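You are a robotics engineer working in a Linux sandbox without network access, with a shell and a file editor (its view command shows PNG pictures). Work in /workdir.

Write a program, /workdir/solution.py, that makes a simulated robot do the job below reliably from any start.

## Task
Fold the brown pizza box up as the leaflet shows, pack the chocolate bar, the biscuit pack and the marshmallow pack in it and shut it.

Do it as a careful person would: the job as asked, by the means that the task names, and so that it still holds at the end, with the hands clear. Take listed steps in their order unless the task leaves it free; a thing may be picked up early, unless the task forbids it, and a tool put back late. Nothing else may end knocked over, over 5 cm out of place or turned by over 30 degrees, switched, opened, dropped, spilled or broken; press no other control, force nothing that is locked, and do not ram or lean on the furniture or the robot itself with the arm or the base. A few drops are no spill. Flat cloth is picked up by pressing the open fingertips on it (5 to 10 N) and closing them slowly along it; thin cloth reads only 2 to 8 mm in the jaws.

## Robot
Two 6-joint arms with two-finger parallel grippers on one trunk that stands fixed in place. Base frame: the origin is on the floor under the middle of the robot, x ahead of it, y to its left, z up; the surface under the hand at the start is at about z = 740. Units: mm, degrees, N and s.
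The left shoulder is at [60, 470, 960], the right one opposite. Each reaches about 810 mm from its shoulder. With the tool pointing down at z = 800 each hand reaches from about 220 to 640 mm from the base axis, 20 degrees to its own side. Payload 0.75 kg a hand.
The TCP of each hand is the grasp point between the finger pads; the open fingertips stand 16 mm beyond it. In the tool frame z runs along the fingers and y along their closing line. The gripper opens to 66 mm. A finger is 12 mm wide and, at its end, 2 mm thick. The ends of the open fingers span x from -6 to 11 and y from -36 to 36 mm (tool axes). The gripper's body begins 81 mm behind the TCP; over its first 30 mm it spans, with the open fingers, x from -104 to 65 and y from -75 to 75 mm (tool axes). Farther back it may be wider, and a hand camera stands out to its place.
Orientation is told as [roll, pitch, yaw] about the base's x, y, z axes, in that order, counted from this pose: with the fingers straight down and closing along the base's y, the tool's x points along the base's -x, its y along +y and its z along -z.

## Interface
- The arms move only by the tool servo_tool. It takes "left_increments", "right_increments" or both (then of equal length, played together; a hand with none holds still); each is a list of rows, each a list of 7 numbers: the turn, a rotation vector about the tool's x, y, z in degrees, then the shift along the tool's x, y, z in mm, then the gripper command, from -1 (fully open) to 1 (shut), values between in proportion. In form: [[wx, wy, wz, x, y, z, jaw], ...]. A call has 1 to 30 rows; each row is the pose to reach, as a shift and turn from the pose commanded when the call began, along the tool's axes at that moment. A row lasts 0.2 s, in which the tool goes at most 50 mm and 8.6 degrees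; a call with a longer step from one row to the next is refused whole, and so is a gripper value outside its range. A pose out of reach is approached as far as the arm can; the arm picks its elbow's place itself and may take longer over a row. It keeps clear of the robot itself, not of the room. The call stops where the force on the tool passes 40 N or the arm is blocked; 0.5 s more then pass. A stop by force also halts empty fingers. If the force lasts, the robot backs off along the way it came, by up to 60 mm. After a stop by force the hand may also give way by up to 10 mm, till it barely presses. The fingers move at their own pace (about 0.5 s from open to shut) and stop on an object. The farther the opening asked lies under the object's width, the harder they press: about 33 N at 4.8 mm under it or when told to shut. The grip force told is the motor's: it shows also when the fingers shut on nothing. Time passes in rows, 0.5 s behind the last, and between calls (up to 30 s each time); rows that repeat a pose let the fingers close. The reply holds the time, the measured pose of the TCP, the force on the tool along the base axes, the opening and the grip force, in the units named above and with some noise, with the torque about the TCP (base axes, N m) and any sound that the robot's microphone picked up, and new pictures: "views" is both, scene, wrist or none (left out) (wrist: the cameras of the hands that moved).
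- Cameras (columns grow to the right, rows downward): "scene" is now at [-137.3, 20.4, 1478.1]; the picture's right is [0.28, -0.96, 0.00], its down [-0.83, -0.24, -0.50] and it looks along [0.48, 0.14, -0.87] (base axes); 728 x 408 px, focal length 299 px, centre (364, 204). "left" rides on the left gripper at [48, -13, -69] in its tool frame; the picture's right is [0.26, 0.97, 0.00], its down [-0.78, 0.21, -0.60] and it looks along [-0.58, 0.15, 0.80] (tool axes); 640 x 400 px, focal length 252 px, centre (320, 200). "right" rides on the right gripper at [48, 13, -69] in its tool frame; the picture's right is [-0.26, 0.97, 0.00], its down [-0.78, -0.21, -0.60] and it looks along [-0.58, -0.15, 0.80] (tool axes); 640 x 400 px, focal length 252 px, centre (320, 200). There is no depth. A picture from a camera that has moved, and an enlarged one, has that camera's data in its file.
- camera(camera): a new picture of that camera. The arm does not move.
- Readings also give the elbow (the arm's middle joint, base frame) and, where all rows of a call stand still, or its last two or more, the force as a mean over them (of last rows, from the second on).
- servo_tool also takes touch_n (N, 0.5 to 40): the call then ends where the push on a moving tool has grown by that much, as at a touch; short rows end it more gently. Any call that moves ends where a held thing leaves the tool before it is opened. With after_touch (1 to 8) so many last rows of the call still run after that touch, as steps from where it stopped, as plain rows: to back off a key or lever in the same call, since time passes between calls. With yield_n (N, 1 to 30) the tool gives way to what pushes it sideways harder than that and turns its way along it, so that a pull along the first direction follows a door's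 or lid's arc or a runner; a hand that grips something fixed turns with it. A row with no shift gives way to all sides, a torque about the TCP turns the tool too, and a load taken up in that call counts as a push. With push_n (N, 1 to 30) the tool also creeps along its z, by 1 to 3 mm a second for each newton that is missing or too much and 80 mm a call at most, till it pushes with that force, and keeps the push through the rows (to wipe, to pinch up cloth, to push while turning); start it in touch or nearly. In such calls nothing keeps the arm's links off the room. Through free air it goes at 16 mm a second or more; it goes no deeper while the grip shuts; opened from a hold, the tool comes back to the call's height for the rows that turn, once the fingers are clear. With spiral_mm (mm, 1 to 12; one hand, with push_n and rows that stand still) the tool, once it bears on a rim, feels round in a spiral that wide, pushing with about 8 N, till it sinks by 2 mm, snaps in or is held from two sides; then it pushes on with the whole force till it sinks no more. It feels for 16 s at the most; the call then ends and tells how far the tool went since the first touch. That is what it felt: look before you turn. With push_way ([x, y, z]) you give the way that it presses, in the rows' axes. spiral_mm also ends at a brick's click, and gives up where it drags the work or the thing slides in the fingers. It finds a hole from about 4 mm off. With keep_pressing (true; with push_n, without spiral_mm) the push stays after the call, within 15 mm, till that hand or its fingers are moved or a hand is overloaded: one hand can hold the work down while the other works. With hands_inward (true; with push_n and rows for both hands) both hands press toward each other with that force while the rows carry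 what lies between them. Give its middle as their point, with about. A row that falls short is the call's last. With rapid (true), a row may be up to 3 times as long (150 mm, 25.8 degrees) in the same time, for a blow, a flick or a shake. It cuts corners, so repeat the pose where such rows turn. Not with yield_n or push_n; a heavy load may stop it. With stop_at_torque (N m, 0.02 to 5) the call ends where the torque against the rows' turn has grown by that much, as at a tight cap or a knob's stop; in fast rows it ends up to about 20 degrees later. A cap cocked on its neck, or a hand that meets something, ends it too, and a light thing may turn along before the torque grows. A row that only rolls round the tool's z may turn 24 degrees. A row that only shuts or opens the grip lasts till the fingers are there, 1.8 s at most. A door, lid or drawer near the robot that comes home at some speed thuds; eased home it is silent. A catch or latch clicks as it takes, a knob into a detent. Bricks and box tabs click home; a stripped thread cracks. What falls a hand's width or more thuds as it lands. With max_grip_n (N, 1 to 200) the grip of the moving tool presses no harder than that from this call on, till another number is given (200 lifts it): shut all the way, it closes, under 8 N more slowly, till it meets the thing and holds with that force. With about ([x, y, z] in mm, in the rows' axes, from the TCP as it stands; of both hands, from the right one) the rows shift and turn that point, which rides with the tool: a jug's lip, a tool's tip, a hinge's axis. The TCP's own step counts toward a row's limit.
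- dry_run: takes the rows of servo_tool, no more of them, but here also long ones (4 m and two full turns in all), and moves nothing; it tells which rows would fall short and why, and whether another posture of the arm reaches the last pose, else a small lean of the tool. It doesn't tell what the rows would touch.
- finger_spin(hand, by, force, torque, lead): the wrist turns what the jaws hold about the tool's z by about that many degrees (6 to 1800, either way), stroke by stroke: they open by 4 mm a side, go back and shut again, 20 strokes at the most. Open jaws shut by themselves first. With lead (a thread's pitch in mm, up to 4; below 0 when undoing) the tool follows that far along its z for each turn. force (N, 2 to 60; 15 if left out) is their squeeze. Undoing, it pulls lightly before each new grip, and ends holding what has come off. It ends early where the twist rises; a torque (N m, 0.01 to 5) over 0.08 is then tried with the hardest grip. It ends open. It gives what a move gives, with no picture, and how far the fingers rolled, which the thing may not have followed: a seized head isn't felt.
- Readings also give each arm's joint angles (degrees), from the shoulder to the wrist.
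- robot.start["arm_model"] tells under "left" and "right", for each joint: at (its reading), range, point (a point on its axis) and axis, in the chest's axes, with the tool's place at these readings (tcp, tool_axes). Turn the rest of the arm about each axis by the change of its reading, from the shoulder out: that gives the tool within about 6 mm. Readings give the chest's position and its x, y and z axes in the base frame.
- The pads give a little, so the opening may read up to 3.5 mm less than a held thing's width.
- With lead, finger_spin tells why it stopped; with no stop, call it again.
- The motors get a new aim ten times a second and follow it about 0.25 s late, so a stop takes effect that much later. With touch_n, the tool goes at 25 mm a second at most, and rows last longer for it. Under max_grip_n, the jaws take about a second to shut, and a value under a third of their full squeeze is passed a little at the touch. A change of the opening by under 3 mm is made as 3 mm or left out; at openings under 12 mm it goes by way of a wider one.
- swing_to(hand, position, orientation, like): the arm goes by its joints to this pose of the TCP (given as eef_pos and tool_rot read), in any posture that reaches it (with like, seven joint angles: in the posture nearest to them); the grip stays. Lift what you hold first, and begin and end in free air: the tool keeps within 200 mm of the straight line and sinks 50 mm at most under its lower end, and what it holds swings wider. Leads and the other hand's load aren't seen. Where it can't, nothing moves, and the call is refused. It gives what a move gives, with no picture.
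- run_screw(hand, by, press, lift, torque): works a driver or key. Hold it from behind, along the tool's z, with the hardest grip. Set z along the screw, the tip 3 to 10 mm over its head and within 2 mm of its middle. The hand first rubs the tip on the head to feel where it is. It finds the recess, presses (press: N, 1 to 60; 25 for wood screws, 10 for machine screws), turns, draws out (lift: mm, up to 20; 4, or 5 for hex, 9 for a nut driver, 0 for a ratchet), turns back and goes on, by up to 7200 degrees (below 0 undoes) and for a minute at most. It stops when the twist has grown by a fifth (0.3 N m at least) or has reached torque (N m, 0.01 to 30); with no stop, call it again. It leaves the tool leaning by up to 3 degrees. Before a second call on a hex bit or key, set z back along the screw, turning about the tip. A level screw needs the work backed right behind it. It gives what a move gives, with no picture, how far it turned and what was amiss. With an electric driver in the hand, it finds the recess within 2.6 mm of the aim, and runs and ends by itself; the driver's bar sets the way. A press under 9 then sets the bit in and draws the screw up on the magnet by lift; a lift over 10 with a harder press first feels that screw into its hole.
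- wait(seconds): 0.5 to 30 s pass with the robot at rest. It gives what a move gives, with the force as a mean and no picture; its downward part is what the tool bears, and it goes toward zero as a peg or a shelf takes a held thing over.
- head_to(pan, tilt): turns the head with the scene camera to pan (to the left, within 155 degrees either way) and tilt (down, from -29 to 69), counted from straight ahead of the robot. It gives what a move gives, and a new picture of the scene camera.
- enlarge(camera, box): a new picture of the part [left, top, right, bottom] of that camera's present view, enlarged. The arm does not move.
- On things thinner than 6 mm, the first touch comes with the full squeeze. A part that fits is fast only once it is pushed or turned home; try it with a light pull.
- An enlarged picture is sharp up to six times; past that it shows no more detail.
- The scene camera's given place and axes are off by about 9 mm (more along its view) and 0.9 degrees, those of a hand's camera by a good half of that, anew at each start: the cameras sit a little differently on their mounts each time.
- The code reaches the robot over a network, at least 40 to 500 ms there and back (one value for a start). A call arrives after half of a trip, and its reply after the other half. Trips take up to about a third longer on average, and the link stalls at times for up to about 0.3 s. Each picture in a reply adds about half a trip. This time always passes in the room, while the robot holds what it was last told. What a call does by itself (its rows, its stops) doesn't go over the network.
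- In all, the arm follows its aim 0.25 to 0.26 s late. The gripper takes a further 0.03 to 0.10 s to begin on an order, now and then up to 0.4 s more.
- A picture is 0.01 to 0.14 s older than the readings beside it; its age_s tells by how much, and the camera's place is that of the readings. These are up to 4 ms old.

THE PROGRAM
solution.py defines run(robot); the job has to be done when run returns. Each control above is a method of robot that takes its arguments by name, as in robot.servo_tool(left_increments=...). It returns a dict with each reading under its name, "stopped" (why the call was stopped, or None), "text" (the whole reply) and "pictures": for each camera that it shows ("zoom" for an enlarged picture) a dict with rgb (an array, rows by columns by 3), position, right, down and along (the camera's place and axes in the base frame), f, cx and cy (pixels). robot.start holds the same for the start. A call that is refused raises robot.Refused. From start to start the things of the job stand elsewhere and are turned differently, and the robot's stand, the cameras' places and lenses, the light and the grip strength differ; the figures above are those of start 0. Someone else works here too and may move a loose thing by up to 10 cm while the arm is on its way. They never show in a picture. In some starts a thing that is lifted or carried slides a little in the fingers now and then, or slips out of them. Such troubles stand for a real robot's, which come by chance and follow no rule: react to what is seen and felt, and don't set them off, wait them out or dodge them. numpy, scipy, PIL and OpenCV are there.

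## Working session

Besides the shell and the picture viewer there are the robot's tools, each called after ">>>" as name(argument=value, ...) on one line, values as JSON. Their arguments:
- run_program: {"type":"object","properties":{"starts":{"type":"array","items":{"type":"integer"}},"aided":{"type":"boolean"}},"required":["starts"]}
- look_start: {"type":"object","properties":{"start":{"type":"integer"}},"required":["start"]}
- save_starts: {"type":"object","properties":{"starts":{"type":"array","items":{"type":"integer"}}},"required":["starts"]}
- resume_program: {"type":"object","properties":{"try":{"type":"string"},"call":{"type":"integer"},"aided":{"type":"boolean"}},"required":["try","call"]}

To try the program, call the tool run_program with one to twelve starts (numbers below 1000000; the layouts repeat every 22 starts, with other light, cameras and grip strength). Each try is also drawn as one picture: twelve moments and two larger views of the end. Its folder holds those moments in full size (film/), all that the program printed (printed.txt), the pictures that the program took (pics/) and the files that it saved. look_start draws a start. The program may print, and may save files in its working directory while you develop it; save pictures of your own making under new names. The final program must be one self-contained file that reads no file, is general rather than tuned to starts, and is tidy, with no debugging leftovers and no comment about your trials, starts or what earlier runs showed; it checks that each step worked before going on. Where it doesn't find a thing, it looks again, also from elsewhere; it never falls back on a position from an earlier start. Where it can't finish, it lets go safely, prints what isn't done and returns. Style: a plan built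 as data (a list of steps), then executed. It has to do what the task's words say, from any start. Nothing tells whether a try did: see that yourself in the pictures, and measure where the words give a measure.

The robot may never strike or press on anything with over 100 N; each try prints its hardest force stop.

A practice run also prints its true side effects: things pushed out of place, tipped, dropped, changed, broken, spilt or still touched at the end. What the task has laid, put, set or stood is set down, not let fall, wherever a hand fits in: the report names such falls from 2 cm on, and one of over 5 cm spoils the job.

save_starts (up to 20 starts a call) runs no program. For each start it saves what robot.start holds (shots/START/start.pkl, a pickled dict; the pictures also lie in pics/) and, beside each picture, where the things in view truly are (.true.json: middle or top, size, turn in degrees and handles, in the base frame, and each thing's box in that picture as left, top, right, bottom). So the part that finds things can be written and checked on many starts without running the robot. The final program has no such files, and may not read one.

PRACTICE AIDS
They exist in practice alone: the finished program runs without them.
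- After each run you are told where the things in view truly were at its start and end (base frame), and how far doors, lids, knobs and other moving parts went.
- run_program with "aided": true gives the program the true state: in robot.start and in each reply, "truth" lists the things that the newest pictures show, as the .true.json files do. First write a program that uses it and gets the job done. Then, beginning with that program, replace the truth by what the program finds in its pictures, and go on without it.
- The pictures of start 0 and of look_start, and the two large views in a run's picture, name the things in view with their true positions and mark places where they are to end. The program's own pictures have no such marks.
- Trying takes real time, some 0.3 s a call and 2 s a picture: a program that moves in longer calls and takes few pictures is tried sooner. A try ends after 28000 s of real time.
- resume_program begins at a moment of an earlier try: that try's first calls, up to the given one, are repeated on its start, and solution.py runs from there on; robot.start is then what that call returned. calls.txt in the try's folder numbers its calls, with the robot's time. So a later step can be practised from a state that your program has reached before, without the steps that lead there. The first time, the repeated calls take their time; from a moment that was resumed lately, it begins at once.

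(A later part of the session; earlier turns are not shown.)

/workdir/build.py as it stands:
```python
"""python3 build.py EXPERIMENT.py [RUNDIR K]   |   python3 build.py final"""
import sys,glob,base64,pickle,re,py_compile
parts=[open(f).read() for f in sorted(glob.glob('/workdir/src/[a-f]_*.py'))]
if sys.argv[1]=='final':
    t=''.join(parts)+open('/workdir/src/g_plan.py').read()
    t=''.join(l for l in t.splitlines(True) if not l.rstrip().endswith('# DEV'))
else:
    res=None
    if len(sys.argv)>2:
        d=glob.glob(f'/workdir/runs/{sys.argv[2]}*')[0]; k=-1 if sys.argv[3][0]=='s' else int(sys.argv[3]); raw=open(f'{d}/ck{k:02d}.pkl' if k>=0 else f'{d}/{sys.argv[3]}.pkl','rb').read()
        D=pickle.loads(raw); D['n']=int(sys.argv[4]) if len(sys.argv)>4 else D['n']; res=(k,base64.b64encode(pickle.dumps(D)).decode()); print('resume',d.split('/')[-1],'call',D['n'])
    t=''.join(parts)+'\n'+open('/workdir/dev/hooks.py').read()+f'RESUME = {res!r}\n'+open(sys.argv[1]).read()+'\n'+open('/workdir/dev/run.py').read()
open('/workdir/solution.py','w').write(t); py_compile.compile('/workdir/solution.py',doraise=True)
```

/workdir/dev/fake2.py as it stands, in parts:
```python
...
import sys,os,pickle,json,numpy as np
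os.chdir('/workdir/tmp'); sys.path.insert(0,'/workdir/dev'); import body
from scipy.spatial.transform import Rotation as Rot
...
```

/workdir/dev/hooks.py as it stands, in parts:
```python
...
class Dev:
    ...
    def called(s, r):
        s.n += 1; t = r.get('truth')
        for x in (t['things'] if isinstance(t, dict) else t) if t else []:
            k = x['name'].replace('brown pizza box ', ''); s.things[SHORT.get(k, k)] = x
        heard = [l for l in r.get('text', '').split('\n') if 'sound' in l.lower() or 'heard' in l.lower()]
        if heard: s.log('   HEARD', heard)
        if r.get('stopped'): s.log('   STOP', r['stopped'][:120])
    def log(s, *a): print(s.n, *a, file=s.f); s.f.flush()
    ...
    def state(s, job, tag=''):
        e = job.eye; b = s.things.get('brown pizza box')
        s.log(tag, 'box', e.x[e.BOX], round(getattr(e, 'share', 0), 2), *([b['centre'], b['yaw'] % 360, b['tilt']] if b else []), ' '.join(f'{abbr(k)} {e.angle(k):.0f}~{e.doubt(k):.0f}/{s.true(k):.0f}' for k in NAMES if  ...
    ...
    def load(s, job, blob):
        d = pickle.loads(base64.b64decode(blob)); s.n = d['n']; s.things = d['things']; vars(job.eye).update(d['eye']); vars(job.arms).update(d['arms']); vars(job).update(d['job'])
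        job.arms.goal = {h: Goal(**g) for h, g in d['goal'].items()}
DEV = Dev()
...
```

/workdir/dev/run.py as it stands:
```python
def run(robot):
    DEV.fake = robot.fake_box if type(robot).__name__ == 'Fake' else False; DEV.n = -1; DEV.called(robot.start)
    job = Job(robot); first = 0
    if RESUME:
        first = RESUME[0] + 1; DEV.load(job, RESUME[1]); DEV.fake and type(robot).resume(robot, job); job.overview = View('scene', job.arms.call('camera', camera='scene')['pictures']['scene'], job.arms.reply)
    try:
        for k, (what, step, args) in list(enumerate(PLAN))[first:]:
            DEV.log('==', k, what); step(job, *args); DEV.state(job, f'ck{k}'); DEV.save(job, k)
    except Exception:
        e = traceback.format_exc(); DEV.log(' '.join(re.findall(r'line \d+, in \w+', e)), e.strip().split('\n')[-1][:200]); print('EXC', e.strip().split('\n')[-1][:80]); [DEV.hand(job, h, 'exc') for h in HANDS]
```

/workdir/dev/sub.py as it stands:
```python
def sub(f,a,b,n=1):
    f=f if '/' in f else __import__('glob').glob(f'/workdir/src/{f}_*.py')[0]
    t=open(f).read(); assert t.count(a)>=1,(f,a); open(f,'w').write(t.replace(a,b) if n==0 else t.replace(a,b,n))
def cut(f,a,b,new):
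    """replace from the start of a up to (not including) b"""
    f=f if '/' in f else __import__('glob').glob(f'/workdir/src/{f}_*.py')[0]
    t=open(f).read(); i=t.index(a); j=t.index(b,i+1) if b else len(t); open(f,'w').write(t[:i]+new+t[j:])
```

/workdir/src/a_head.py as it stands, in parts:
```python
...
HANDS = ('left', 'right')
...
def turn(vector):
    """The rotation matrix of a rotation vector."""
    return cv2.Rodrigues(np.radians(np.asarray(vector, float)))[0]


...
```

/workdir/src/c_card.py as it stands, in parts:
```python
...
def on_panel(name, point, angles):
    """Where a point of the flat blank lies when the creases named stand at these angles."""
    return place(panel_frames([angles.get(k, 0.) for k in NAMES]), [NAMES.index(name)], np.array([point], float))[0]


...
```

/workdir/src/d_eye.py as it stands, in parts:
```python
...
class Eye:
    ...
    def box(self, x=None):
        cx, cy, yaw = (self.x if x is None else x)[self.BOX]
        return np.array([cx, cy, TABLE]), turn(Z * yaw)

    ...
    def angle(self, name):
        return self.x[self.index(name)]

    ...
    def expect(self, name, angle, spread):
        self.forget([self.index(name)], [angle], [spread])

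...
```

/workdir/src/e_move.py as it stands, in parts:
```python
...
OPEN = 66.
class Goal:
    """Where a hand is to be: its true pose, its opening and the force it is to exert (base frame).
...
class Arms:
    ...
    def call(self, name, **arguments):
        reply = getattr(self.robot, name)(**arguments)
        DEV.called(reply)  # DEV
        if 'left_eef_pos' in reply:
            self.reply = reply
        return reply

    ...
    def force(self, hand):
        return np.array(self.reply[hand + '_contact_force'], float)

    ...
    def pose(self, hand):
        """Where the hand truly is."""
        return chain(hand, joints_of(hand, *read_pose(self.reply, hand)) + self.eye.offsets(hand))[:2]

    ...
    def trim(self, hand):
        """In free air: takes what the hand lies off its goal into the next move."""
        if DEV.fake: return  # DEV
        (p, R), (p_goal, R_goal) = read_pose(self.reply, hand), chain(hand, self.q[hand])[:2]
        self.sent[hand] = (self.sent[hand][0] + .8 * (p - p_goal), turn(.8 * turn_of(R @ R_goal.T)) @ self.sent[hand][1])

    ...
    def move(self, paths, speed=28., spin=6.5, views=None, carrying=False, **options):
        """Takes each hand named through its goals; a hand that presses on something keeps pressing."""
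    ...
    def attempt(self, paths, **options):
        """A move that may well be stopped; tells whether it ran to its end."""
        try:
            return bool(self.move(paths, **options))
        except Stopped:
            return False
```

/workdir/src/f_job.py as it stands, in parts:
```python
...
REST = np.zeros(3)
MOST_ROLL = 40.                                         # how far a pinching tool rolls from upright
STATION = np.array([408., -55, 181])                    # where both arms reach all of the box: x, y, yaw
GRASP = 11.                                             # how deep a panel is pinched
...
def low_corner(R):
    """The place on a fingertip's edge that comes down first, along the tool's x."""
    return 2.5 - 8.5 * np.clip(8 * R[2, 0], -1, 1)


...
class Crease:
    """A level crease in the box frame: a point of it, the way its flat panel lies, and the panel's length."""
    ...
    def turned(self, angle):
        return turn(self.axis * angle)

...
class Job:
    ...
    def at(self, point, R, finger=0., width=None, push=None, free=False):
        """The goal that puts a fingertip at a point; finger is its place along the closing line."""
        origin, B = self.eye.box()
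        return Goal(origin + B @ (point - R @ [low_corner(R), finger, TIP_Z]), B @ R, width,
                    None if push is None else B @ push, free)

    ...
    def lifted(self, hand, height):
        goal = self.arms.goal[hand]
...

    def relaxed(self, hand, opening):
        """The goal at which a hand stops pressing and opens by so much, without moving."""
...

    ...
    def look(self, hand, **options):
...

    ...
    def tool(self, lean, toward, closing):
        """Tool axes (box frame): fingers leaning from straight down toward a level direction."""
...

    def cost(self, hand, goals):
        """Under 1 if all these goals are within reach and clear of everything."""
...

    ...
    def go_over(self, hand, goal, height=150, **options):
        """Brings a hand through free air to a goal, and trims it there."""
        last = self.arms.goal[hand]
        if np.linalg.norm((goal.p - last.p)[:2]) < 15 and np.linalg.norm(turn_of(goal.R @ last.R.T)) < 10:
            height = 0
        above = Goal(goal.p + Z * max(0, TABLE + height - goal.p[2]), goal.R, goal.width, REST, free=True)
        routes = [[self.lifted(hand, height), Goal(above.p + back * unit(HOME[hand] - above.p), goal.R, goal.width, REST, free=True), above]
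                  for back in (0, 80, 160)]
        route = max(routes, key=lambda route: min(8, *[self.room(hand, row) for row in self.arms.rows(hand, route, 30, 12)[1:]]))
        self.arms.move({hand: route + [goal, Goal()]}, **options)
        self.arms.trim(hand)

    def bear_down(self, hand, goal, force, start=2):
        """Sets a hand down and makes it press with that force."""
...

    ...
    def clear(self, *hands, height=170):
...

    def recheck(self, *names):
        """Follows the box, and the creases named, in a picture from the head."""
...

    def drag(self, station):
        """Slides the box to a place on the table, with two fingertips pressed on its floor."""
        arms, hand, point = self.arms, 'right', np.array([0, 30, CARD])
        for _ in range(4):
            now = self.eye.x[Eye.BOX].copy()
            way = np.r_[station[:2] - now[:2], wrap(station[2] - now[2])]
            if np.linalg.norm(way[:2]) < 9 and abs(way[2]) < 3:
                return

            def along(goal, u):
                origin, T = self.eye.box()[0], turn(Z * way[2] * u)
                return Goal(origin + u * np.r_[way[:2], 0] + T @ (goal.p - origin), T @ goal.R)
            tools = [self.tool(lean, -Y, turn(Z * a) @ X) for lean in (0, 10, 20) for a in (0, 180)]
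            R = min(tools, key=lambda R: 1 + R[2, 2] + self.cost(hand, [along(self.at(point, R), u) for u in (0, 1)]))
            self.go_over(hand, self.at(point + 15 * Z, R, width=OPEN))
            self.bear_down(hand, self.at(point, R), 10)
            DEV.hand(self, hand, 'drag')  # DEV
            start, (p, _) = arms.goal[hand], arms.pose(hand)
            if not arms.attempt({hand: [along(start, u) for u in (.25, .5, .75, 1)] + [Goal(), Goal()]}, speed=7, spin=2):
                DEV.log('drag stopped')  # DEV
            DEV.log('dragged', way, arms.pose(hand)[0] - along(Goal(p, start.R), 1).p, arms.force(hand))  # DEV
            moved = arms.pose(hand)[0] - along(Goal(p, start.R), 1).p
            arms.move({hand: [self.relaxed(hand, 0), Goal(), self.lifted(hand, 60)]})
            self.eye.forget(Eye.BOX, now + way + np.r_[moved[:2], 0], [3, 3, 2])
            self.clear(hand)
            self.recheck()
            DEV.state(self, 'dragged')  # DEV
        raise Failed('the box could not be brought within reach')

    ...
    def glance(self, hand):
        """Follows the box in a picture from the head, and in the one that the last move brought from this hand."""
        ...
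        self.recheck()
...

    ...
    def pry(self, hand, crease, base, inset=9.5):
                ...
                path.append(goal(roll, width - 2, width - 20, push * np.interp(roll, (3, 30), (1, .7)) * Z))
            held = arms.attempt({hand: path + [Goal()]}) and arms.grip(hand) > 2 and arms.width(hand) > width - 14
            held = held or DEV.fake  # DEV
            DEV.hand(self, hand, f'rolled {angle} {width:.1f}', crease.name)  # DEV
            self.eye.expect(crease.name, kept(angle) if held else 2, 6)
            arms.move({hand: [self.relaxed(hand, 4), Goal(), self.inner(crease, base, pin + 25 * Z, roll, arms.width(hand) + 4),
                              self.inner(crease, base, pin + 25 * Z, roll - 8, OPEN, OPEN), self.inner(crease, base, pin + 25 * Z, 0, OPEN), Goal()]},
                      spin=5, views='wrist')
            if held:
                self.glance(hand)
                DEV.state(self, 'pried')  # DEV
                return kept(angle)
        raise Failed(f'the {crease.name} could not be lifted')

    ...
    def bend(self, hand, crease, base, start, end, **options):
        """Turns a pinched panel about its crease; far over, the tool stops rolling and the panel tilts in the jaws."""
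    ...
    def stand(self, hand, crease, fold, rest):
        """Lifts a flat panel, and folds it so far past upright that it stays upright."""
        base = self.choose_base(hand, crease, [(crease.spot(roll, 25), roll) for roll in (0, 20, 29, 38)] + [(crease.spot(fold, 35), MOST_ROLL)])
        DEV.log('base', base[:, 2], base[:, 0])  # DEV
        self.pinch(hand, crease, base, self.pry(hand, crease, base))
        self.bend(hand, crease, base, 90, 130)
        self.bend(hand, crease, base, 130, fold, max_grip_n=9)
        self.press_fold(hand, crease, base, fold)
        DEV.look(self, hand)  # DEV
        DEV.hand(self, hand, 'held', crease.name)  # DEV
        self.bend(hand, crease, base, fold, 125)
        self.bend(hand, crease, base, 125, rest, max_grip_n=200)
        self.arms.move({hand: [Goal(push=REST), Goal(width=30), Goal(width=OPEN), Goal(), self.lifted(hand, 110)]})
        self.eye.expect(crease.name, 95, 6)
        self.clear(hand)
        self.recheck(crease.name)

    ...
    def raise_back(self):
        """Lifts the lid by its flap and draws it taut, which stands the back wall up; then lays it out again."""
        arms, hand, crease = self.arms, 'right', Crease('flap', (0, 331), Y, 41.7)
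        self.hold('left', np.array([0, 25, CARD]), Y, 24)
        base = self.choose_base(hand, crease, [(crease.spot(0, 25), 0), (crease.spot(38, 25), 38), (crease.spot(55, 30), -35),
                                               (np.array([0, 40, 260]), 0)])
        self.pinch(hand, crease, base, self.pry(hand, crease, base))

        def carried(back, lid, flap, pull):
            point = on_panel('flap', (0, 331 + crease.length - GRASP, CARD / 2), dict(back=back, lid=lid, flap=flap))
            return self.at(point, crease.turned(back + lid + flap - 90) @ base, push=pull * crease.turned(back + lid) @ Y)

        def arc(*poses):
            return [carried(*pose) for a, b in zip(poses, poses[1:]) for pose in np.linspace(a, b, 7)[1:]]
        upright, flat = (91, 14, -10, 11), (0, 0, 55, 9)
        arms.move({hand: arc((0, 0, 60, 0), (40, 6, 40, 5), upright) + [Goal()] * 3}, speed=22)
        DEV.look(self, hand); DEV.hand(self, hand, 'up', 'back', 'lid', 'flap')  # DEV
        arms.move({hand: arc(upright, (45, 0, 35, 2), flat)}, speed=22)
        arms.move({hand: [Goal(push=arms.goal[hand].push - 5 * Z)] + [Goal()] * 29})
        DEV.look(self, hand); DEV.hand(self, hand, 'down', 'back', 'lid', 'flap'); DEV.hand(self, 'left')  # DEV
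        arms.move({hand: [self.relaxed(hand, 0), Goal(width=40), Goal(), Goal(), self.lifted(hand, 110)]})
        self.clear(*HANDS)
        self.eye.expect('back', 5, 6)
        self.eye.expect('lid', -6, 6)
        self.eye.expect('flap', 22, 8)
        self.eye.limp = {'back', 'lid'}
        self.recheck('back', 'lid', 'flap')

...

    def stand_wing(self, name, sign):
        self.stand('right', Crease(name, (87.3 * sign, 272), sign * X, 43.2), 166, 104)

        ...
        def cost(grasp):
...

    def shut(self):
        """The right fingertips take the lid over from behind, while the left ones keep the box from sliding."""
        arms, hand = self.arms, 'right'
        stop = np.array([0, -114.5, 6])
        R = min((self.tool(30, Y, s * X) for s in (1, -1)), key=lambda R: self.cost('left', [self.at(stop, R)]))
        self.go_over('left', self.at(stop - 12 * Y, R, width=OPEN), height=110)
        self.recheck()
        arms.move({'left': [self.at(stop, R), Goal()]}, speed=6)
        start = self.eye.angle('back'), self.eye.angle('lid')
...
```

View /workdir/tmp/a.png

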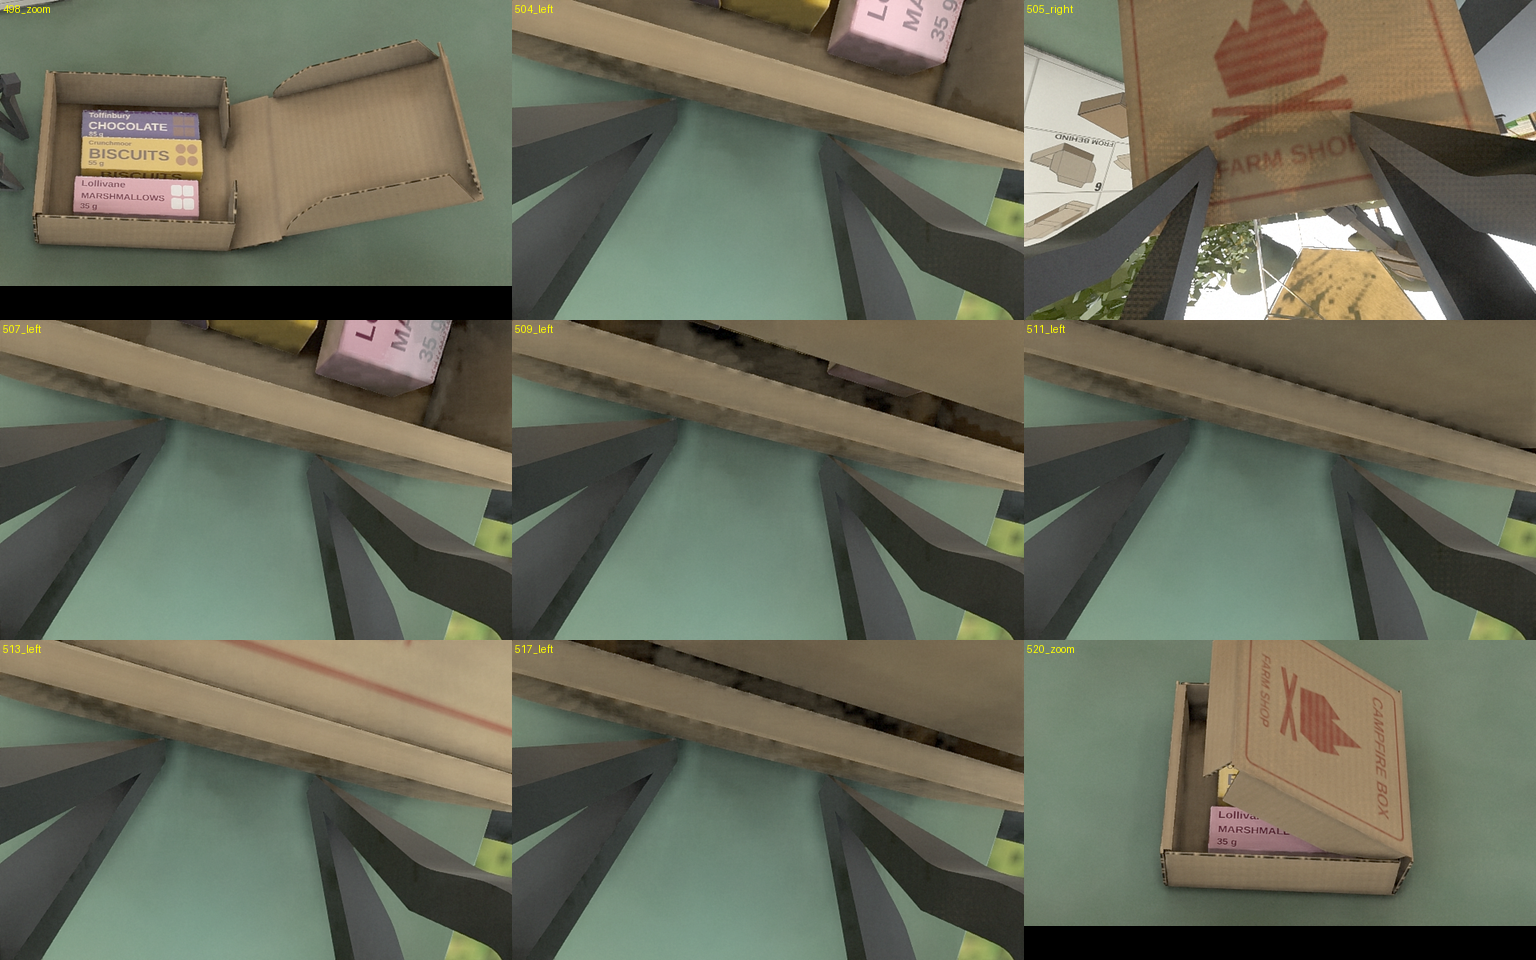

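```bash
cd /workdir
python3 - <<'E'
import sys; sys.path.insert(0,'dev')
from sub import *
cut('f',"        arms.move({hand: [self.relaxed(hand, 0), Goal(width=40), Goal(), Goal(), self.lifted(hand, 110)]})\n        self.clear(*HANDS)","    def stand_wing(",'''        self.crease_flap(hand, crease, base)

    def crease_flap(self, hand, crease, base):
        """Folds the pinched flap a little past upright; it keeps the spring that will hold the lid shut."""
        self.bend(hand, crease, base, 60, 102)
        self.bend(hand, crease, base, 102, 72)
        self.arms.move({hand: [self.relaxed(hand, 0), Goal(width=40), Goal(), Goal(), self.lifted(hand, 110)]})
        self.clear(*HANDS)
        self.eye.expect('back', 4, 5)
        self.eye.expect('lid', -3, 5)
        self.eye.expect('flap', 56, 8)
        self.eye.limp = {'back', 'lid'}
        self.recheck('flap')

''')
cut('f',"    def shut(self):",None,'''    def backstop(self, hand, point, toward):
        """Stands the open fingertips against a wall, at a point of its outer face."""
        tools = [self.tool(lean, toward, s * X) for lean in (30, 38) for s in (1, -1)]
        R = min(tools, key=lambda R: self.cost(hand, [self.at(point - 15 * toward, R)]))
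        low = point - 17 * R[2, 2] ** 2 ** .5 * 0 * toward + 17 * R[2, 2] * toward
        self.go_over(hand, self.at(low - 18 * toward, R, width=OPEN), height=110)
        self.recheck()
        self.arms.move({hand: [self.at(low, R), Goal()]}, speed=6)
        return lambda: self.arms.move({hand: [self.at(low - 18 * toward, R, push=REST)]})

    def swing_lid(self):
        """The right fingertips take the lid over from behind, while the left ones keep the box from sliding."""
        arms, hand = self.arms, 'right'
        step_back = self.backstop('left', np.array([0, -99.5, 6]), Y)
        start = self.eye.angle('back'), self.eye.angle('lid')

        def pushing(style, back, lid, radius=150., off=0.):
            (steep, side), L = style, turn(X * (back + lid))
            R = self.tool(np.interp(back + lid, (70, 180), (steep, 20)), -Y, side * X)
            corner = 8.5 * np.clip(8 * R[:, 0] @ L[:, 2], -1, 1)
            point = on_panel('lid', (0, 147.5 + radius + corner * np.sign(R[2, 0]), -off), dict(back=back, lid=lid))
            return self.at(point - R[:, 0] * (2.5 + corner - low_corner(R)), R, width=OPEN)
        style = min(((steep, side) for steep in (50, 56, 62) for side in (1, -1)), key=lambda style: self.cost(
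            hand, [pushing(style, *start, 215, 16), pushing(style, *start, 150, 16), pushing(style, 88, 8), pushing(style, 90, 70)]) - style[0] / 200)
        DEV.log('style', style, np.array(start))  # DEV
        self.go_over(hand, pushing(style, *start, 215, 16), height=200)
        arms.move({hand: [pushing(style, *start, 150, 16)] + [pushing(style, *pose) for pose in np.linspace(start, (88, 8), 10)]
                   + [pushing(style, *pose) for pose in np.linspace((88, 8), (90, 72), 12)] + [Goal()] * 22}, speed=14)
        names = 'back', 'lid', 'flap', 'right wing', 'left wing'  # DEV
        DEV.look(self, 'left'); DEV.hand(self, hand, 'over', *names)  # DEV
        arms.move({hand: [pushing(style, *pose) for pose in np.linspace((90, 72), (84, 30), 8)] + [pushing(style, 84, 30, off=30)]}, speed=14)
        step_back()
        self.clear(*HANDS, height=240)
        self.eye.expect('back', 80, 6)
        self.eye.expect('lid', 42, 12)
        self.recheck('lid')

    def tuck_flap(self):
        """The left fingertip folds the flap in and draws it down behind the front wall; the right ones back the box."""
        arms, hand = self.arms, 'left'
        step_back = self.backstop('right', np.array([0, 98.5, 24]), -Y)
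        self.eye.expect('back', 89, 2)
        self.recheck('lid', 'flap')
        DEV.state(self, 'backed')  # DEV
        start = self.eye.angle('lid'), self.eye.angle('flap')

        def guiding(side, lid, flap, off=0.):
            point = on_panel('flap', (0, 331 + 28, -off), dict(back=90, lid=lid, flap=flap))
            normal = turn(X * (90 + lid + flap)) @ Z
            R = self.tool(np.interp(lid + flap, (100, 175), (30, 48)), Y, side * Y)
            return self.at(point - normal, R, width=0, push=normal * max(0, flap - start[1]) * .11)
        side = min((1, -1), key=lambda side: self.cost(hand, [guiding(side, *start, 20), guiding(side, 81, 108)]))
        self.go_over(hand, guiding(side, *start, 20), height=230)
        names = 'back', 'lid', 'flap', 'right wing', 'left wing'  # DEV
        path = np.r_[np.linspace(start, (start[0] + 8, start[1] + 22), 5), np.linspace((start[0] + 8, start[1] + 22), (70, 108), 6)]
        arms.move({hand: [guiding(side, *pose) for pose in path] + [Goal()]}, speed=8)
        DEV.look(self, hand); DEV.hand(self, hand, 'folded', *names); DEV.hand(self, 'right')  # DEV
        arms.move({hand: [guiding(side, lid, 108) for lid in (74, 78, 81)] + [Goal()]}, speed=5)
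        DEV.look(self, hand); DEV.hand(self, hand, 'in', *names); DEV.hand(self, 'right')  # DEV
        goal = guiding(side, 81, 108, 25)
        arms.move({hand: [Goal(goal.p + 3 * Z, push=REST), Goal(), self.lifted(hand, 130)]}, speed=6)
        DEV.look(self, hand); DEV.hand(self, hand, 'off', *names)  # DEV
        R = guiding(side, 0, 0).R
        R = self.eye.box()[1].T @ R
        self.go_over(hand, self.at(np.array([0, -70, 115]), R), height=0)
        self.bear_down(hand, self.at(np.array([0, -70, 52]), R), 12, start=8)
        arms.move({hand: [Goal()] * 25})
        DEV.look(self, hand); DEV.hand(self, hand, 'pressed', *names)  # DEV
        arms.move({hand: [self.relaxed(hand, 0), self.lifted(hand, 130)]}, speed=8)
        DEV.look(self, hand); DEV.hand(self, hand, 'off', *names)  # DEV
        step_back()
        self.clear(*HANDS)
        self.eye.expect('back', 90, 3)
        self.eye.expect('lid', 88, 6)
        self.eye.expect('flap', 90, 3)
        self.recheck('lid')
        arms.call('wait', seconds=20); self.recheck('lid')  # DEV
''')
sub('f',"low = point - 17 * R[2, 2] ** 2 ** .5 * 0 * toward + 17 * R[2, 2] * toward","low = point + 17 * R[2, 2] * toward")
E
cat > dev/x8.py <<'E'
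def fix(job):
    vars(job.eye).setdefault('card', {}); vars(job.eye).setdefault('limp', set())
    crease = Crease('flap', (0, 331), Y, 41.7); B = job.eye.box()[1]
    base = crease.turned(35) @ B.T @ job.arms.goal['right'].R
    job.crease_flap('right', crease, base); job.eye.card.setdefault('left', job.eye.card.get('scene'))
PLAN = [('flap', fix, ()), ('far wing', Job.stand_wing, ('left wing', -1)), ('near wing', Job.stand_wing, ('right wing', 1)), ('lift', Job.lift_lid, ()),
  ('choc', Job.pack, ('chocolate bar', -38, -38)), ('bisc', Job.pack, ('biscuit pack', 22, -3)), ('marsh', Job.pack, ('marshmallow pack', 46, 46)), ('swing', Job.swing_lid, ()), ('tuck', Job.tuck_flap, ())]
E
python3 - <<'E'
import sys; sys.path.insert(0,'/workdir/dev')
from sub import *
sub('f',"""        self.eye.expect(crease.name, 95, 6)
        self.clear(hand)
        self.recheck(crease.name)""","""        self.eye.expect(crease.name, 96, 4)
        self.clear(hand)
        self.recheck()""")
E
python3 build.py dev/x8.py 059 s288 && V=1 python3 dev/fake2.py 14;  grep -E "base|style|line" tmp/log.txt | cut -c1-200
```

```text
resume 059_start14 call 288
start 14 calls 152 pics 60 s 267  
297 base [ 0.   0.3 -1. ] [-0.   1.   0.3]
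330 base [ 0.   0.3 -1. ] [-0.   1.   0.3]
365 base [ 0.  -0.8 -0.6] [ 0.  -0.6  0.8] [0.5, 0.5, np.float64(0.9)]
409 style (62, -1) [30.  0.]
```

>>> resume_program(try="059_start14", call=288, aided=true)

```text
start 14: the program ran to its end; ended at 869 s after 76 calls; force stops 0; side effects: none; picture: runs/064_start14/film.png
truly, at the start (base frame, mm): brown pizza box middle [388.0, -53.0, 741.0], turned -176.0 degrees; chocolate bar middle [351.0, 333.0, 748.0], turned -100.0 degrees; brown pizza box inside top [388.0, -54.0, 743.0], turned -176.0 degrees; biscuit pack middle [461.0, 275.0, 751.0], turned -115.0 degrees; marshmallow pack middle [577.0, 292.0, 751.0], turned 71.0 degrees; brown pizza box right side middle [271.0, -61.0, 741.0], turned to 0.0 degrees (shut 90.0, open 0.0); brown pizza box right back ear middle [280.0, -183.0, 741.0], turned to 0.0 degrees (shut 90.0, open 0.0); brown pizza box right front ear middle [262.0, 61.0, 741.0], turned to -0.0 degrees (shut 90.0, open 0.0); brown pizza box front wall middle [379.0, 69.0, 741.0], turned to -0.0 degrees (shut 90.0, open 0.0); brown pizza box back wall middle [397.0, -174.0, 741.0], turned to -0.0 degrees (shut 90.0, open 0.0); brown pizza box wall top middle [376.0, 98.0, 741.0], turned to -0.0 degrees (shut 90.0, open 0.0); brown pizza box inner wall middle [374.0, 127.0, 741.0], turned to 0.0 degrees (shut 90.0, open 0.0); brown pizza box left side middle [505.0, -44.0, 741.0], turned to 0.0 degrees (shut 90.0, open 0.0); brown pizza box right lid wing middle [299.0, -303.0, 741.0], turned to 0.0 degrees (shut 90.0, open 0.0); brown pizza box left back ear middle [514.0, -165.0, 741.0], turned to 0.0 degrees (shut 90.0, open 0.0); brown pizza box left front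 ear middle [495.0, 78.0, 741.0], turned to -0.0 degrees (shut 90.0, open 0.0)
truly, at the end (base frame, mm): brown pizza box middle [395.0, -45.0, 742.0], turned -178.0 degrees; chocolate bar middle [351.0, 333.0, 748.0], turned -100.0 degrees; brown pizza box inside top [395.0, -47.0, 743.0], turned -178.0 degrees; biscuit pack middle [461.0, 275.0, 751.0], turned -115.0 degrees; marshmallow pack middle [577.0, 292.0, 751.0], turned 71.0 degrees; brown pizza box right lid wing middle [297.0, -291.0, 750.0], turned to 21.0 degrees (shut 90.0, open 0.0); brown pizza box lid middle [403.0, -285.0, 743.0], turned to -1.6 degrees (shut 90.0, open 0.0); brown pizza box lid flap middle [406.0, -389.0, 760.0], turned to 52.3 degrees (shut 90.0, open 0.0); brown pizza box right back ear middle [335.0, -143.0, 767.0], turned to 84.1 degrees (shut 90.0, open 0.0); brown pizza box back wall middle [399.0, -168.0, 742.0], turned to 1.7 degrees (shut 90.0, open 0.0); brown pizza box left lid wing middle [487.0, -285.0, 763.0], turned to 96.8 degrees (shut 90.0, open 0.0); brown pizza box left back ear middle [461.0, -138.0, 767.0], turned to 87.1 degrees (shut 90.0, open 0.0); brown pizza box right side middle [304.0, -48.0, 767.0], turned to 89.7 degrees (shut 90.0, open 0.0); brown pizza box left side middle [487.0, -43.0, 767.0], turned to 90.2 degrees (shut 90.0, open 0.0); brown pizza box inner wall middle [393.0, 44.0, 767.0], turned to 88.6 degrees (shut 90.0, open 0.0); brown pizza box wall top middle [392.0, 48.0, 792.0], turned to 90.6 degrees (shut 90.0, open 0.0)
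truly, parts that move: brown pizza box right side turns from 90 (shut) to 0 (open) degrees: 0 at the start, 0 to 90.2 on the way, 89.7 at the end; brown pizza box right back ear turns from 90 (shut) to 0 (open) degrees: 0 at the start, 0 to 90.1 on the way, 84.1 at the end; brown pizza box right front ear turns from 90 (shut) to 0 (open) degrees: -0 at the start, -0 to -0 on the way, -0 at the end; brown pizza box front wall turns from 90 (shut) to 0 (open) degrees: -0 at the start, -0 to 89.4 on the way, 89.4 at the end; brown pizza box back wall turns from 90 (shut) to 0 (open) degrees: -0 at the start, -0 to 90.5 on the way, 1.7 at the end; brown pizza box wall top turns from 90 (shut) to 0 (open) degrees: -0 at the start, -0 to 90.8 on the way, 90.6 at the end; brown pizza box inner wall turns from 90 (shut) to 0 (open) degrees: 0 at the start, 0 to 88.6 on the way, 88.6 at the end; brown pizza box left side turns from 90 (shut) to 0 (open) degrees: 0 at the start, 0 to 90.2 on the way, 90.2 at the end
EXC <run_path>.Failed: the right wing is not between the fingers
```

```bash
cd /workdir && ./L 064 170 | sed 's/inner 88~0.8. //; s/rbe 84~0.8. //; s/lbe 87~0.8. //' | grep -vE "glanced|closed|excess|bent 1[23]|pack |near |above|gripped|grasp|base|\[\["
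```

```text
289 == 0 flap
291 bent 102 r [0 324 31] [0 322 31] F [2 1 1] w 2.0 g 31.9 flap 101.2
293 bent 72 r [0 339 30] [0 337 31] F [1 1 0] w 1.8 g 32.1 flap 72.1
297 ck0 box [398.6 -55.6 180.2] 0.88 [397.0, -51.0, 742.0] 180.0 0 back 4~1/4 lid -2~2/-1 flap 54~2/52 lbe 87~0/87
297 == 1 far wing
307 seat -1.3 -38 r [-141 271 -1] [-76 271 0] F [-4 -2 21] w 65.3 g 0.1 lw 0.4
309 rolled 47.0 49.5 r [-99 273 20] [-76 273 3] F [1 0 12] w 29.6 g 0.2 lw 0.3
317 seat -1.7 -38 r [-141 271 -1] [-76 271 1] F [-7 -3 21] w 65.3 g 0.1 lw 0.4
319 rolled 47.0 49.5 r [-100 274 20] [-76 273 3] F [2 0 11] w 29.4 g 0.2 lw 14.0
327 seat -1.7 -38 r [-140 271 -2] [-76 271 0] F [-5 -2 21] w 64.7 g 0.0 lw 14.0
329 rolled 47.0 49.5 r [-108 275 26] [-77 275 2] F [0 0 14] w 38.7 g 12.5 lw 54.3
331 pried box [392.5 -59.3 176.5] 0.85 [392.0, -55.0, 742.0] 177.0 0 back 2~1/0 lid -3~1/-0 flap 54~1/52 lw 22~2/24
332 pinched r [-88 273 34] [-86 273 34] F [-6 -2 -3] w 2.0 g 32.5 lw 86.8
336 bent 166 r [-55 274 9] [-47 273 3] F [-3 -1 9] w 9.5 g 9.5 lw 163.1
339 held r [-55 274 9] [-47 273 3] F [-3 -1 6] w 9.6 g 9.6 lw 163.1
343 bent 104 r [-77 272 34] [-76 272 34] F [2 1 0] w 1.8 g 32.1 lw 102.5
346 ck1 box [387.9 -59.3 176.6] 0.89 [387.0, -55.0, 742.0] 177.0 0 back 3~1/2 lid -3~1/-2 flap 54~1/52 lw 99~1/97
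359 seat -1.6 -75 r [143 274 0] [77 273 2] F [-1 -1 16] w 66.0 g 0.6 rw 0.9
361 rolled 47.0 49.5 r [116 273 31] [77 272 3] F [14 4 30] w 48.4 g 9.6 rw 48.5
363 pried box [392. -56.2 177.5] 0.82 [391.0, -51.0, 742.0] 178.0 0 flap 54~1/52 rw 19~1/20 lw 99~1/97
364 pinched r [78 267 40] [78 267 40] F [3 1 1] w 0.0 g 22.4 rw 21.0
364 line 1389, in run line 1149, in stand_wing line 981, in stand line 941, in pinch <run_path>.Failed: the right wing is not between the fingers
364 exc l [126 -402 243] [106 -465 242] F [0 0 0] w 66.0 g 0.0
364 exc r [78 267 40] [78 267 40] F [3 1 1] w 0.0 g 22.4
```

```bash
cd /workdir && python3 - <<'E'
import pickle,glob
for f in sorted(glob.glob('/workdir/runs/064*/v3[456]*_scene.pkl'))[-3:]:
    d=pickle.load(open(f,'rb')); print(f[-14:], [k for k in d['reply']], '\n', d['reply']['text'][:900],'\n')
E
ls runs/064*/ | grep -vE "^(fit|v[0-9]|s[0-9])"; sed -n '/^ *3[45][0-9]\|^ *36/p' runs/064*/calls.txt | cut -c1-200 | tr '\n' ';'
```

```text
v346_scene.pkl ['stopped', 'text', 'time_s', 'left_eef_pos', 'left_tool_rot', 'left_contact_force', 'left_wrist_torque', 'left_grip_width', 'left_grasp_force', 'left_joint angles', 'left_elbow', 'right_eef_pos', 'right_tool_rot', 'right_contact_force', 'right_wrist_torque', 'right_grip_width', 'right_grasp_force', 'right_joint angles', 'right_elbow', "right joints allow a turn about the tool's z of", 'chest position', 'chest axes', 'head pan, tilt'] 
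 time_s: 829.2
left_eef_pos: [295.8, 387.4, 997.5]
left_tool_rot: [1.5, 1.3, -19.1]
left_contact_force: [1.1, 0.3, 0.3]
left_wrist_torque: [-0.04, -0.02, -0.01]
left_grip_width: 66.0
left_grasp_force: 0.0
left_joint angles: [20.4, -18.4, 0.0, 121.2, -1.5, 78.6, 1.6]
left_elbow: [24.1, 483.1, 1262.9]
right_eef_pos: [296.8, -390.3, 1050.2]
right_tool_rot: [4.5, -1.5, 15.5]
right_contact_force: [3.7, 1.5, 1.6]
right_wrist_torque: [-0.04, -0.13, -0.01]
right_grip_width: 65.8
right_grasp_force: 0.1
right_joint angles: [15.0, -21.6, 0.0, 113.9, 4.6, 86.4, -0.8]
right_elbow: [7.1, -484.3, 1260.9]
right joints allow a turn about the tool's z of: [170.0, -170.0]
chest position: [-0.1, 0.0, 960.1]
chest axes: [[1.0, 0.0, 0.0], [0.0, 1.0, 0.0], [0.0, 0.0, 1.0]]
head pan, tilt: [-0.1, 55.0] 

v348_scene.pkl ['stopped', 'text', 'time_s', 'left_eef_pos', 'left_tool_rot', 'left_contact_force', 'left_wrist_torque', 'left_grip_width', 'left_grasp_force', 'left_joint angles', 'left_elbow', 'right_eef_pos', 'right_tool_rot', 'right_contact_force', 'right_wrist_torque', 'right_grip_width', 'right_grasp_force', 'right_joint angles', 'right_elbow', "right joints allow a turn about the tool's z of", 'chest position', 'chest axes', 'head pan, tilt'] 
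 time_s: 835.5
left_eef_pos: [295.8, 387.4, 997.5]
left_tool_rot: [1.5, 1.3, -19.1]
left_contact_force: [0.6, -0.3, 0.6]
left_wrist_torque: [0.02, -0.02, -0.02]
left_grip_width: 66.0
left_grasp_force: 0.0
left_joint angles: [20.4, -18.4, 0.0, 121.2, -1.5, 78.6, 1.6]
left_elbow: [24.1, 483.1, 1262.9]
right_eef_pos: [261.1, -321.1, 786.1]
right_tool_rot: [-0.6, 6.4, -98.3]
right_contact_force: [1.2, -0.4, 2.2]
right_wrist_torque: [-0.08, 0.1, 0.03]
right_grip_width: 65.8
right_grasp_force: 0.1
right_joint angles: [32.3, 7.3, 0.0, 145.0, 12.9, 24.6, 118.8]
right_elbow: [142.2, -418.0, 1250.1]
right joints allow a turn about the tool's z of: [50.0, -290.0]
chest position: [-0.1, 0.0, 960.1]
chest axes: [[1.0, 0.0, 0.0], [0.0, 1.0, 0.0], [0.0, 0.0, 1.0]]
head pan, tilt: [-0.1, 55.0] 

v363_scene.pkl ['stopped', 'text', 'time_s', 'left_eef_pos', 'left_tool_rot', 'left_contact_force', 'left_wrist_torque', 'left_grip_width', 'left_grasp_force', 'left_joint angles', 'left_elbow', 'right_eef_pos', 'right_tool_rot', 'right_contact_force', 'right_wrist_torque', 'right_grip_width', 'right_grasp_force', 'right_joint angles', 'right_elbow', "right joints allow a turn about the tool's z of", 'chest position', 'chest axes', 'head pan, tilt'] 
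 time_s: 863.7
left_eef_pos: [295.8, 387.4, 997.5]
left_tool_rot: [1.5, 1.3, -19.1]
left_contact_force: [-0.2, -0.3, 0.2]
left_wrist_torque: [-0.04, 0.02, -0.01]
left_grip_width: 66.0
left_grasp_force: 0.0
left_joint angles: [20.4, -18.4, 0.0, 121.2, -1.5, 78.6, 1.6]
left_elbow: [24.1, 483.1, 1262.9]
right_eef_pos: [275.3, -316.3, 793.4]
right_tool_rot: [1.5, 9.1, -97.9]
right_contact_force: [3.5, 2.3, -2.6]
right_wrist_torque: [0.02, 0.16, -0.02]
right_grip_width: 66.0
right_grasp_force: 0.1
right_joint angles: [30.9, 6.3, 0.0, 144.2, 15.6, 23.4, 114.9]
right_elbow: [138.9, -422.9, 1252.0]
right joints allow a turn about the tool's z of: [60.0, -290.0]
chest position: [-0.1, 0.0, 960.1]
chest axes: [[1.0, 0.0, 0.0], [0.0, 1.0, 0.0], [0.0, 0.0, 1.0]]
head pan, tilt: [-0.1, 55.0] 

calls.txt
ck00.pkl
ck01.pkl
film
film.png
log.txt
pics
printed.txt
solution.py
36 90.4 s servo_tool;340 820.0 s servo_tool;341 820.2 s camera;342 822.6 s servo_tool;343 822.8 s camera;344 825.3 s servo_tool;345 829.2 s servo_tool;346 829.4 s enlarge;347 835.5 s servo_tool;348 835.8 s enlarge;349 838.7 s servo_tool;350 840.2 s servo_tool;351 841.5 s servo_tool;352 842.6 s servo_tool;353 843.7 s servo_tool;354 844.8 s servo_tool;355 845.9 s servo_tool;356 847.3 s servo_tool;357 848.6 s servo_tool;358 849.9 s servo_tool;359 851.2 s servo_tool;360 852.7 s servo_tool;361 859.2 s servo_tool;362 863.7 s servo_tool;363 864.0 s enlarge;364 869.2 s servo_tool;
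```

```bash
cd /workdir
python3 - <<'E'
import sys; sys.path.insert(0,'dev')
from sub import *
sub('f',"STATION = np.array([408., -55, 181])","STATION = np.array([422., -50, 181])")
cut('f',"            start, (p, _) = arms.goal[hand], arms.pose(hand)","            arms.move({hand: [self.relaxed(hand, 0), Goal(), self.lifted(hand, 60)]})",'''            start, end = arms.goal[hand], along(Goal(*arms.pose(hand)), 1)
            path = [along(start, u) for u in (.25, .5, .75, 1)]
            for _ in range(3):
                moving = arms.attempt({hand: path + [Goal(), Goal()]}, speed=7, spin=2)
                lag = (end.p - arms.pose(hand)[0]) * [1, 1, 0]
                DEV.log('dragged', way, lag, arms.force(hand))  # DEV
                if not moving or np.linalg.norm(lag) < 3:
                    break
                path = [Goal(arms.goal[hand].p + lag)]
''')
sub('f',"now + way + np.r_[moved[:2], 0]","now + way - lag")
sub('f',"""            if held:
                self.glance(hand)""","""            arms.trim(hand)
            if held:
                self.glance(hand)""")
sub('dev/hooks.py',"""        heard = [l for l in r.get('text', '').split('\\n') if 'sound' in l.lower() or 'heard' in l.lower()]
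        if heard: s.log('   HEARD', heard)""","""        heard = [l[:200] for l in r.get('text', '').split('\\n') if l.strip() and not re.match(r'(time_s|left_|right_|chest|head pan|(left|right) joints allow|stopped)', l)] if 'left_eef_pos' in r else []
        if heard: s.log('   TEXT', heard)""")
E
cat > dev/x8.py <<'E'
def fix(job):
    job.drag(STATION); job.stand_wing('right wing', 1)
PLAN = [('flap', None, ()), ('far wing', Job.stand_wing, ('left wing', -1)), ('near wing', fix, ()), ('lift', Job.lift_lid, ()),
  ('choc', Job.pack, ('chocolate bar', -38, -38)), ('bisc', Job.pack, ('biscuit pack', 22, -3)), ('marsh', Job.pack, ('marshmallow pack', 46, 46)), ('swing', Job.swing_lid, ()), ('tuck', Job.tuck_flap, ())]
E
python3 build.py dev/x8.py 064 1 && V=1 python3 dev/fake2.py 14;  grep -E "base|style|line|grasp" tmp/log.txt | cut -c1-200
```

```text
resume 064_start14 call 346
start 14 calls 117 pics 46 s 228  
353 base [ 0.  -0.1 -1. ] [ 0.  -1.   0.1]
388 base [ 0.  -0.8 -0.6] [ 0.  -0.6  0.8] [0.5, 0.5, np.float64(0.8)]
397 grasp (35, 0, -1) 1.08
408 grasp (35, 0, -1) 0.86
418 grasp (20, 180, -1) 0.77
432 style (62, -1) [30.  0.]
```

>>> resume_program(try="064_start14", call=346, aided=true)

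```text
start 14: the program ran to its end; ended at 1170 s after 120 calls; force stops 0; side effects: none; picture: runs/065_start14/film.png
truly, at the start (base frame, mm): brown pizza box middle [388.0, -53.0, 741.0], turned -176.0 degrees; chocolate bar middle [351.0, 333.0, 748.0], turned -100.0 degrees; brown pizza box inside top [388.0, -54.0, 743.0], turned -176.0 degrees; biscuit pack middle [461.0, 275.0, 751.0], turned -115.0 degrees; marshmallow pack middle [577.0, 292.0, 751.0], turned 71.0 degrees; brown pizza box right side middle [271.0, -61.0, 741.0], turned to 0.0 degrees (shut 90.0, open 0.0); brown pizza box right back ear middle [280.0, -183.0, 741.0], turned to 0.0 degrees (shut 90.0, open 0.0); brown pizza box right front ear middle [262.0, 61.0, 741.0], turned to -0.0 degrees (shut 90.0, open 0.0); brown pizza box front wall middle [379.0, 69.0, 741.0], turned to -0.0 degrees (shut 90.0, open 0.0); brown pizza box back wall middle [397.0, -174.0, 741.0], turned to -0.0 degrees (shut 90.0, open 0.0); brown pizza box wall top middle [376.0, 98.0, 741.0], turned to -0.0 degrees (shut 90.0, open 0.0); brown pizza box inner wall middle [374.0, 127.0, 741.0], turned to 0.0 degrees (shut 90.0, open 0.0); brown pizza box left side middle [505.0, -44.0, 741.0], turned to 0.0 degrees (shut 90.0, open 0.0); brown pizza box right lid wing middle [299.0, -303.0, 741.0], turned to 0.0 degrees (shut 90.0, open 0.0); brown pizza box left back ear middle [514.0, -165.0, 741.0], turned to 0.0 degrees (shut 90.0, open 0.0); brown pizza box left front ear middle [495.0, 78.0, 741.0], turned to -0.0 degrees (shut 90.0, open 0.0)
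truly, at the end (base frame, mm): brown pizza box middle [432.0, -18.0, 741.0], turned 177.0 degrees; chocolate bar middle [478.0, -28.0, 751.0], turned -93.0 degrees; brown pizza box inside top [432.0, -19.0, 743.0], turned 177.0 degrees; biscuit pack middle [436.0, -24.0, 754.0], turned -93.0 degrees; marshmallow pack middle [387.0, -21.0, 754.0], turned 87.0 degrees; brown pizza box lid flap middle [424.0, -163.0, 982.0], turned to 17.8 degrees (shut 90.0, open 0.0); brown pizza box right lid wing middle [341.0, -134.0, 876.0], turned to 97.8 degrees (shut 90.0, open 0.0); brown pizza box lid middle [424.0, -158.0, 870.0], turned to 36.4 degrees (shut 90.0, open 0.0); brown pizza box left lid wing middle [510.0, -143.0, 876.0], turned to 96.7 degrees (shut 90.0, open 0.0); brown pizza box wall top middle [438.0, 76.0, 793.0], turned to 90.5 degrees (shut 90.0, open 0.0); brown pizza box front wall middle [438.0, 79.0, 767.0], turned to 89.4 degrees (shut 90.0, open 0.0); brown pizza box right back ear middle [364.0, -109.0, 767.0], turned to 86.5 degrees (shut 90.0, open 0.0); brown pizza box back wall middle [426.0, -131.0, 760.0], turned to 47.5 degrees (shut 90.0, open 0.0); brown pizza box inner wall middle [438.0, 72.0, 767.0], turned to 88.7 degrees (shut 90.0, open 0.0); brown pizza box left back ear middle [490.0, -116.0, 767.0], turned to 87.4 degrees (shut 90.0, open 0.0)
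truly, parts that move: brown pizza box right side turns from 90 (shut) to 0 (open) degrees: 0 at the start, 0 to 89.7 on the way, 89.5 at the end; brown pizza box right back ear turns from 90 (shut) to 0 (open) degrees: 0 at the start, 0 to 87.6 on the way, 86.5 at the end; brown pizza box right front ear turns from 90 (shut) to 0 (open) degrees: -0 at the start, -0 to 89.6 on the way, 89.6 at the end; brown pizza box front wall turns from 90 (shut) to 0 (open) degrees: -0 at the start, -0 to 89.5 on the way, 89.4 at the end; brown pizza box back wall turns from 90 (shut) to 0 (open) degrees: -0 at the start, -0 to 90.5 on the way, 47.5 at the end; brown pizza box wall top turns from 90 (shut) to 0 (open) degrees: -0 at the start, -0 to 90.7 on the way, 90.5 at the end; brown pizza box inner wall turns from 90 (shut) to 0 (open) degrees: 0 at the start, 0 to 88.7 on the way, 88.7 at the end; brown pizza box left side turns from 90 (shut) to 0 (open) degrees: 0 at the start, 0 to 90.2 on the way, 90.2 at the end
```

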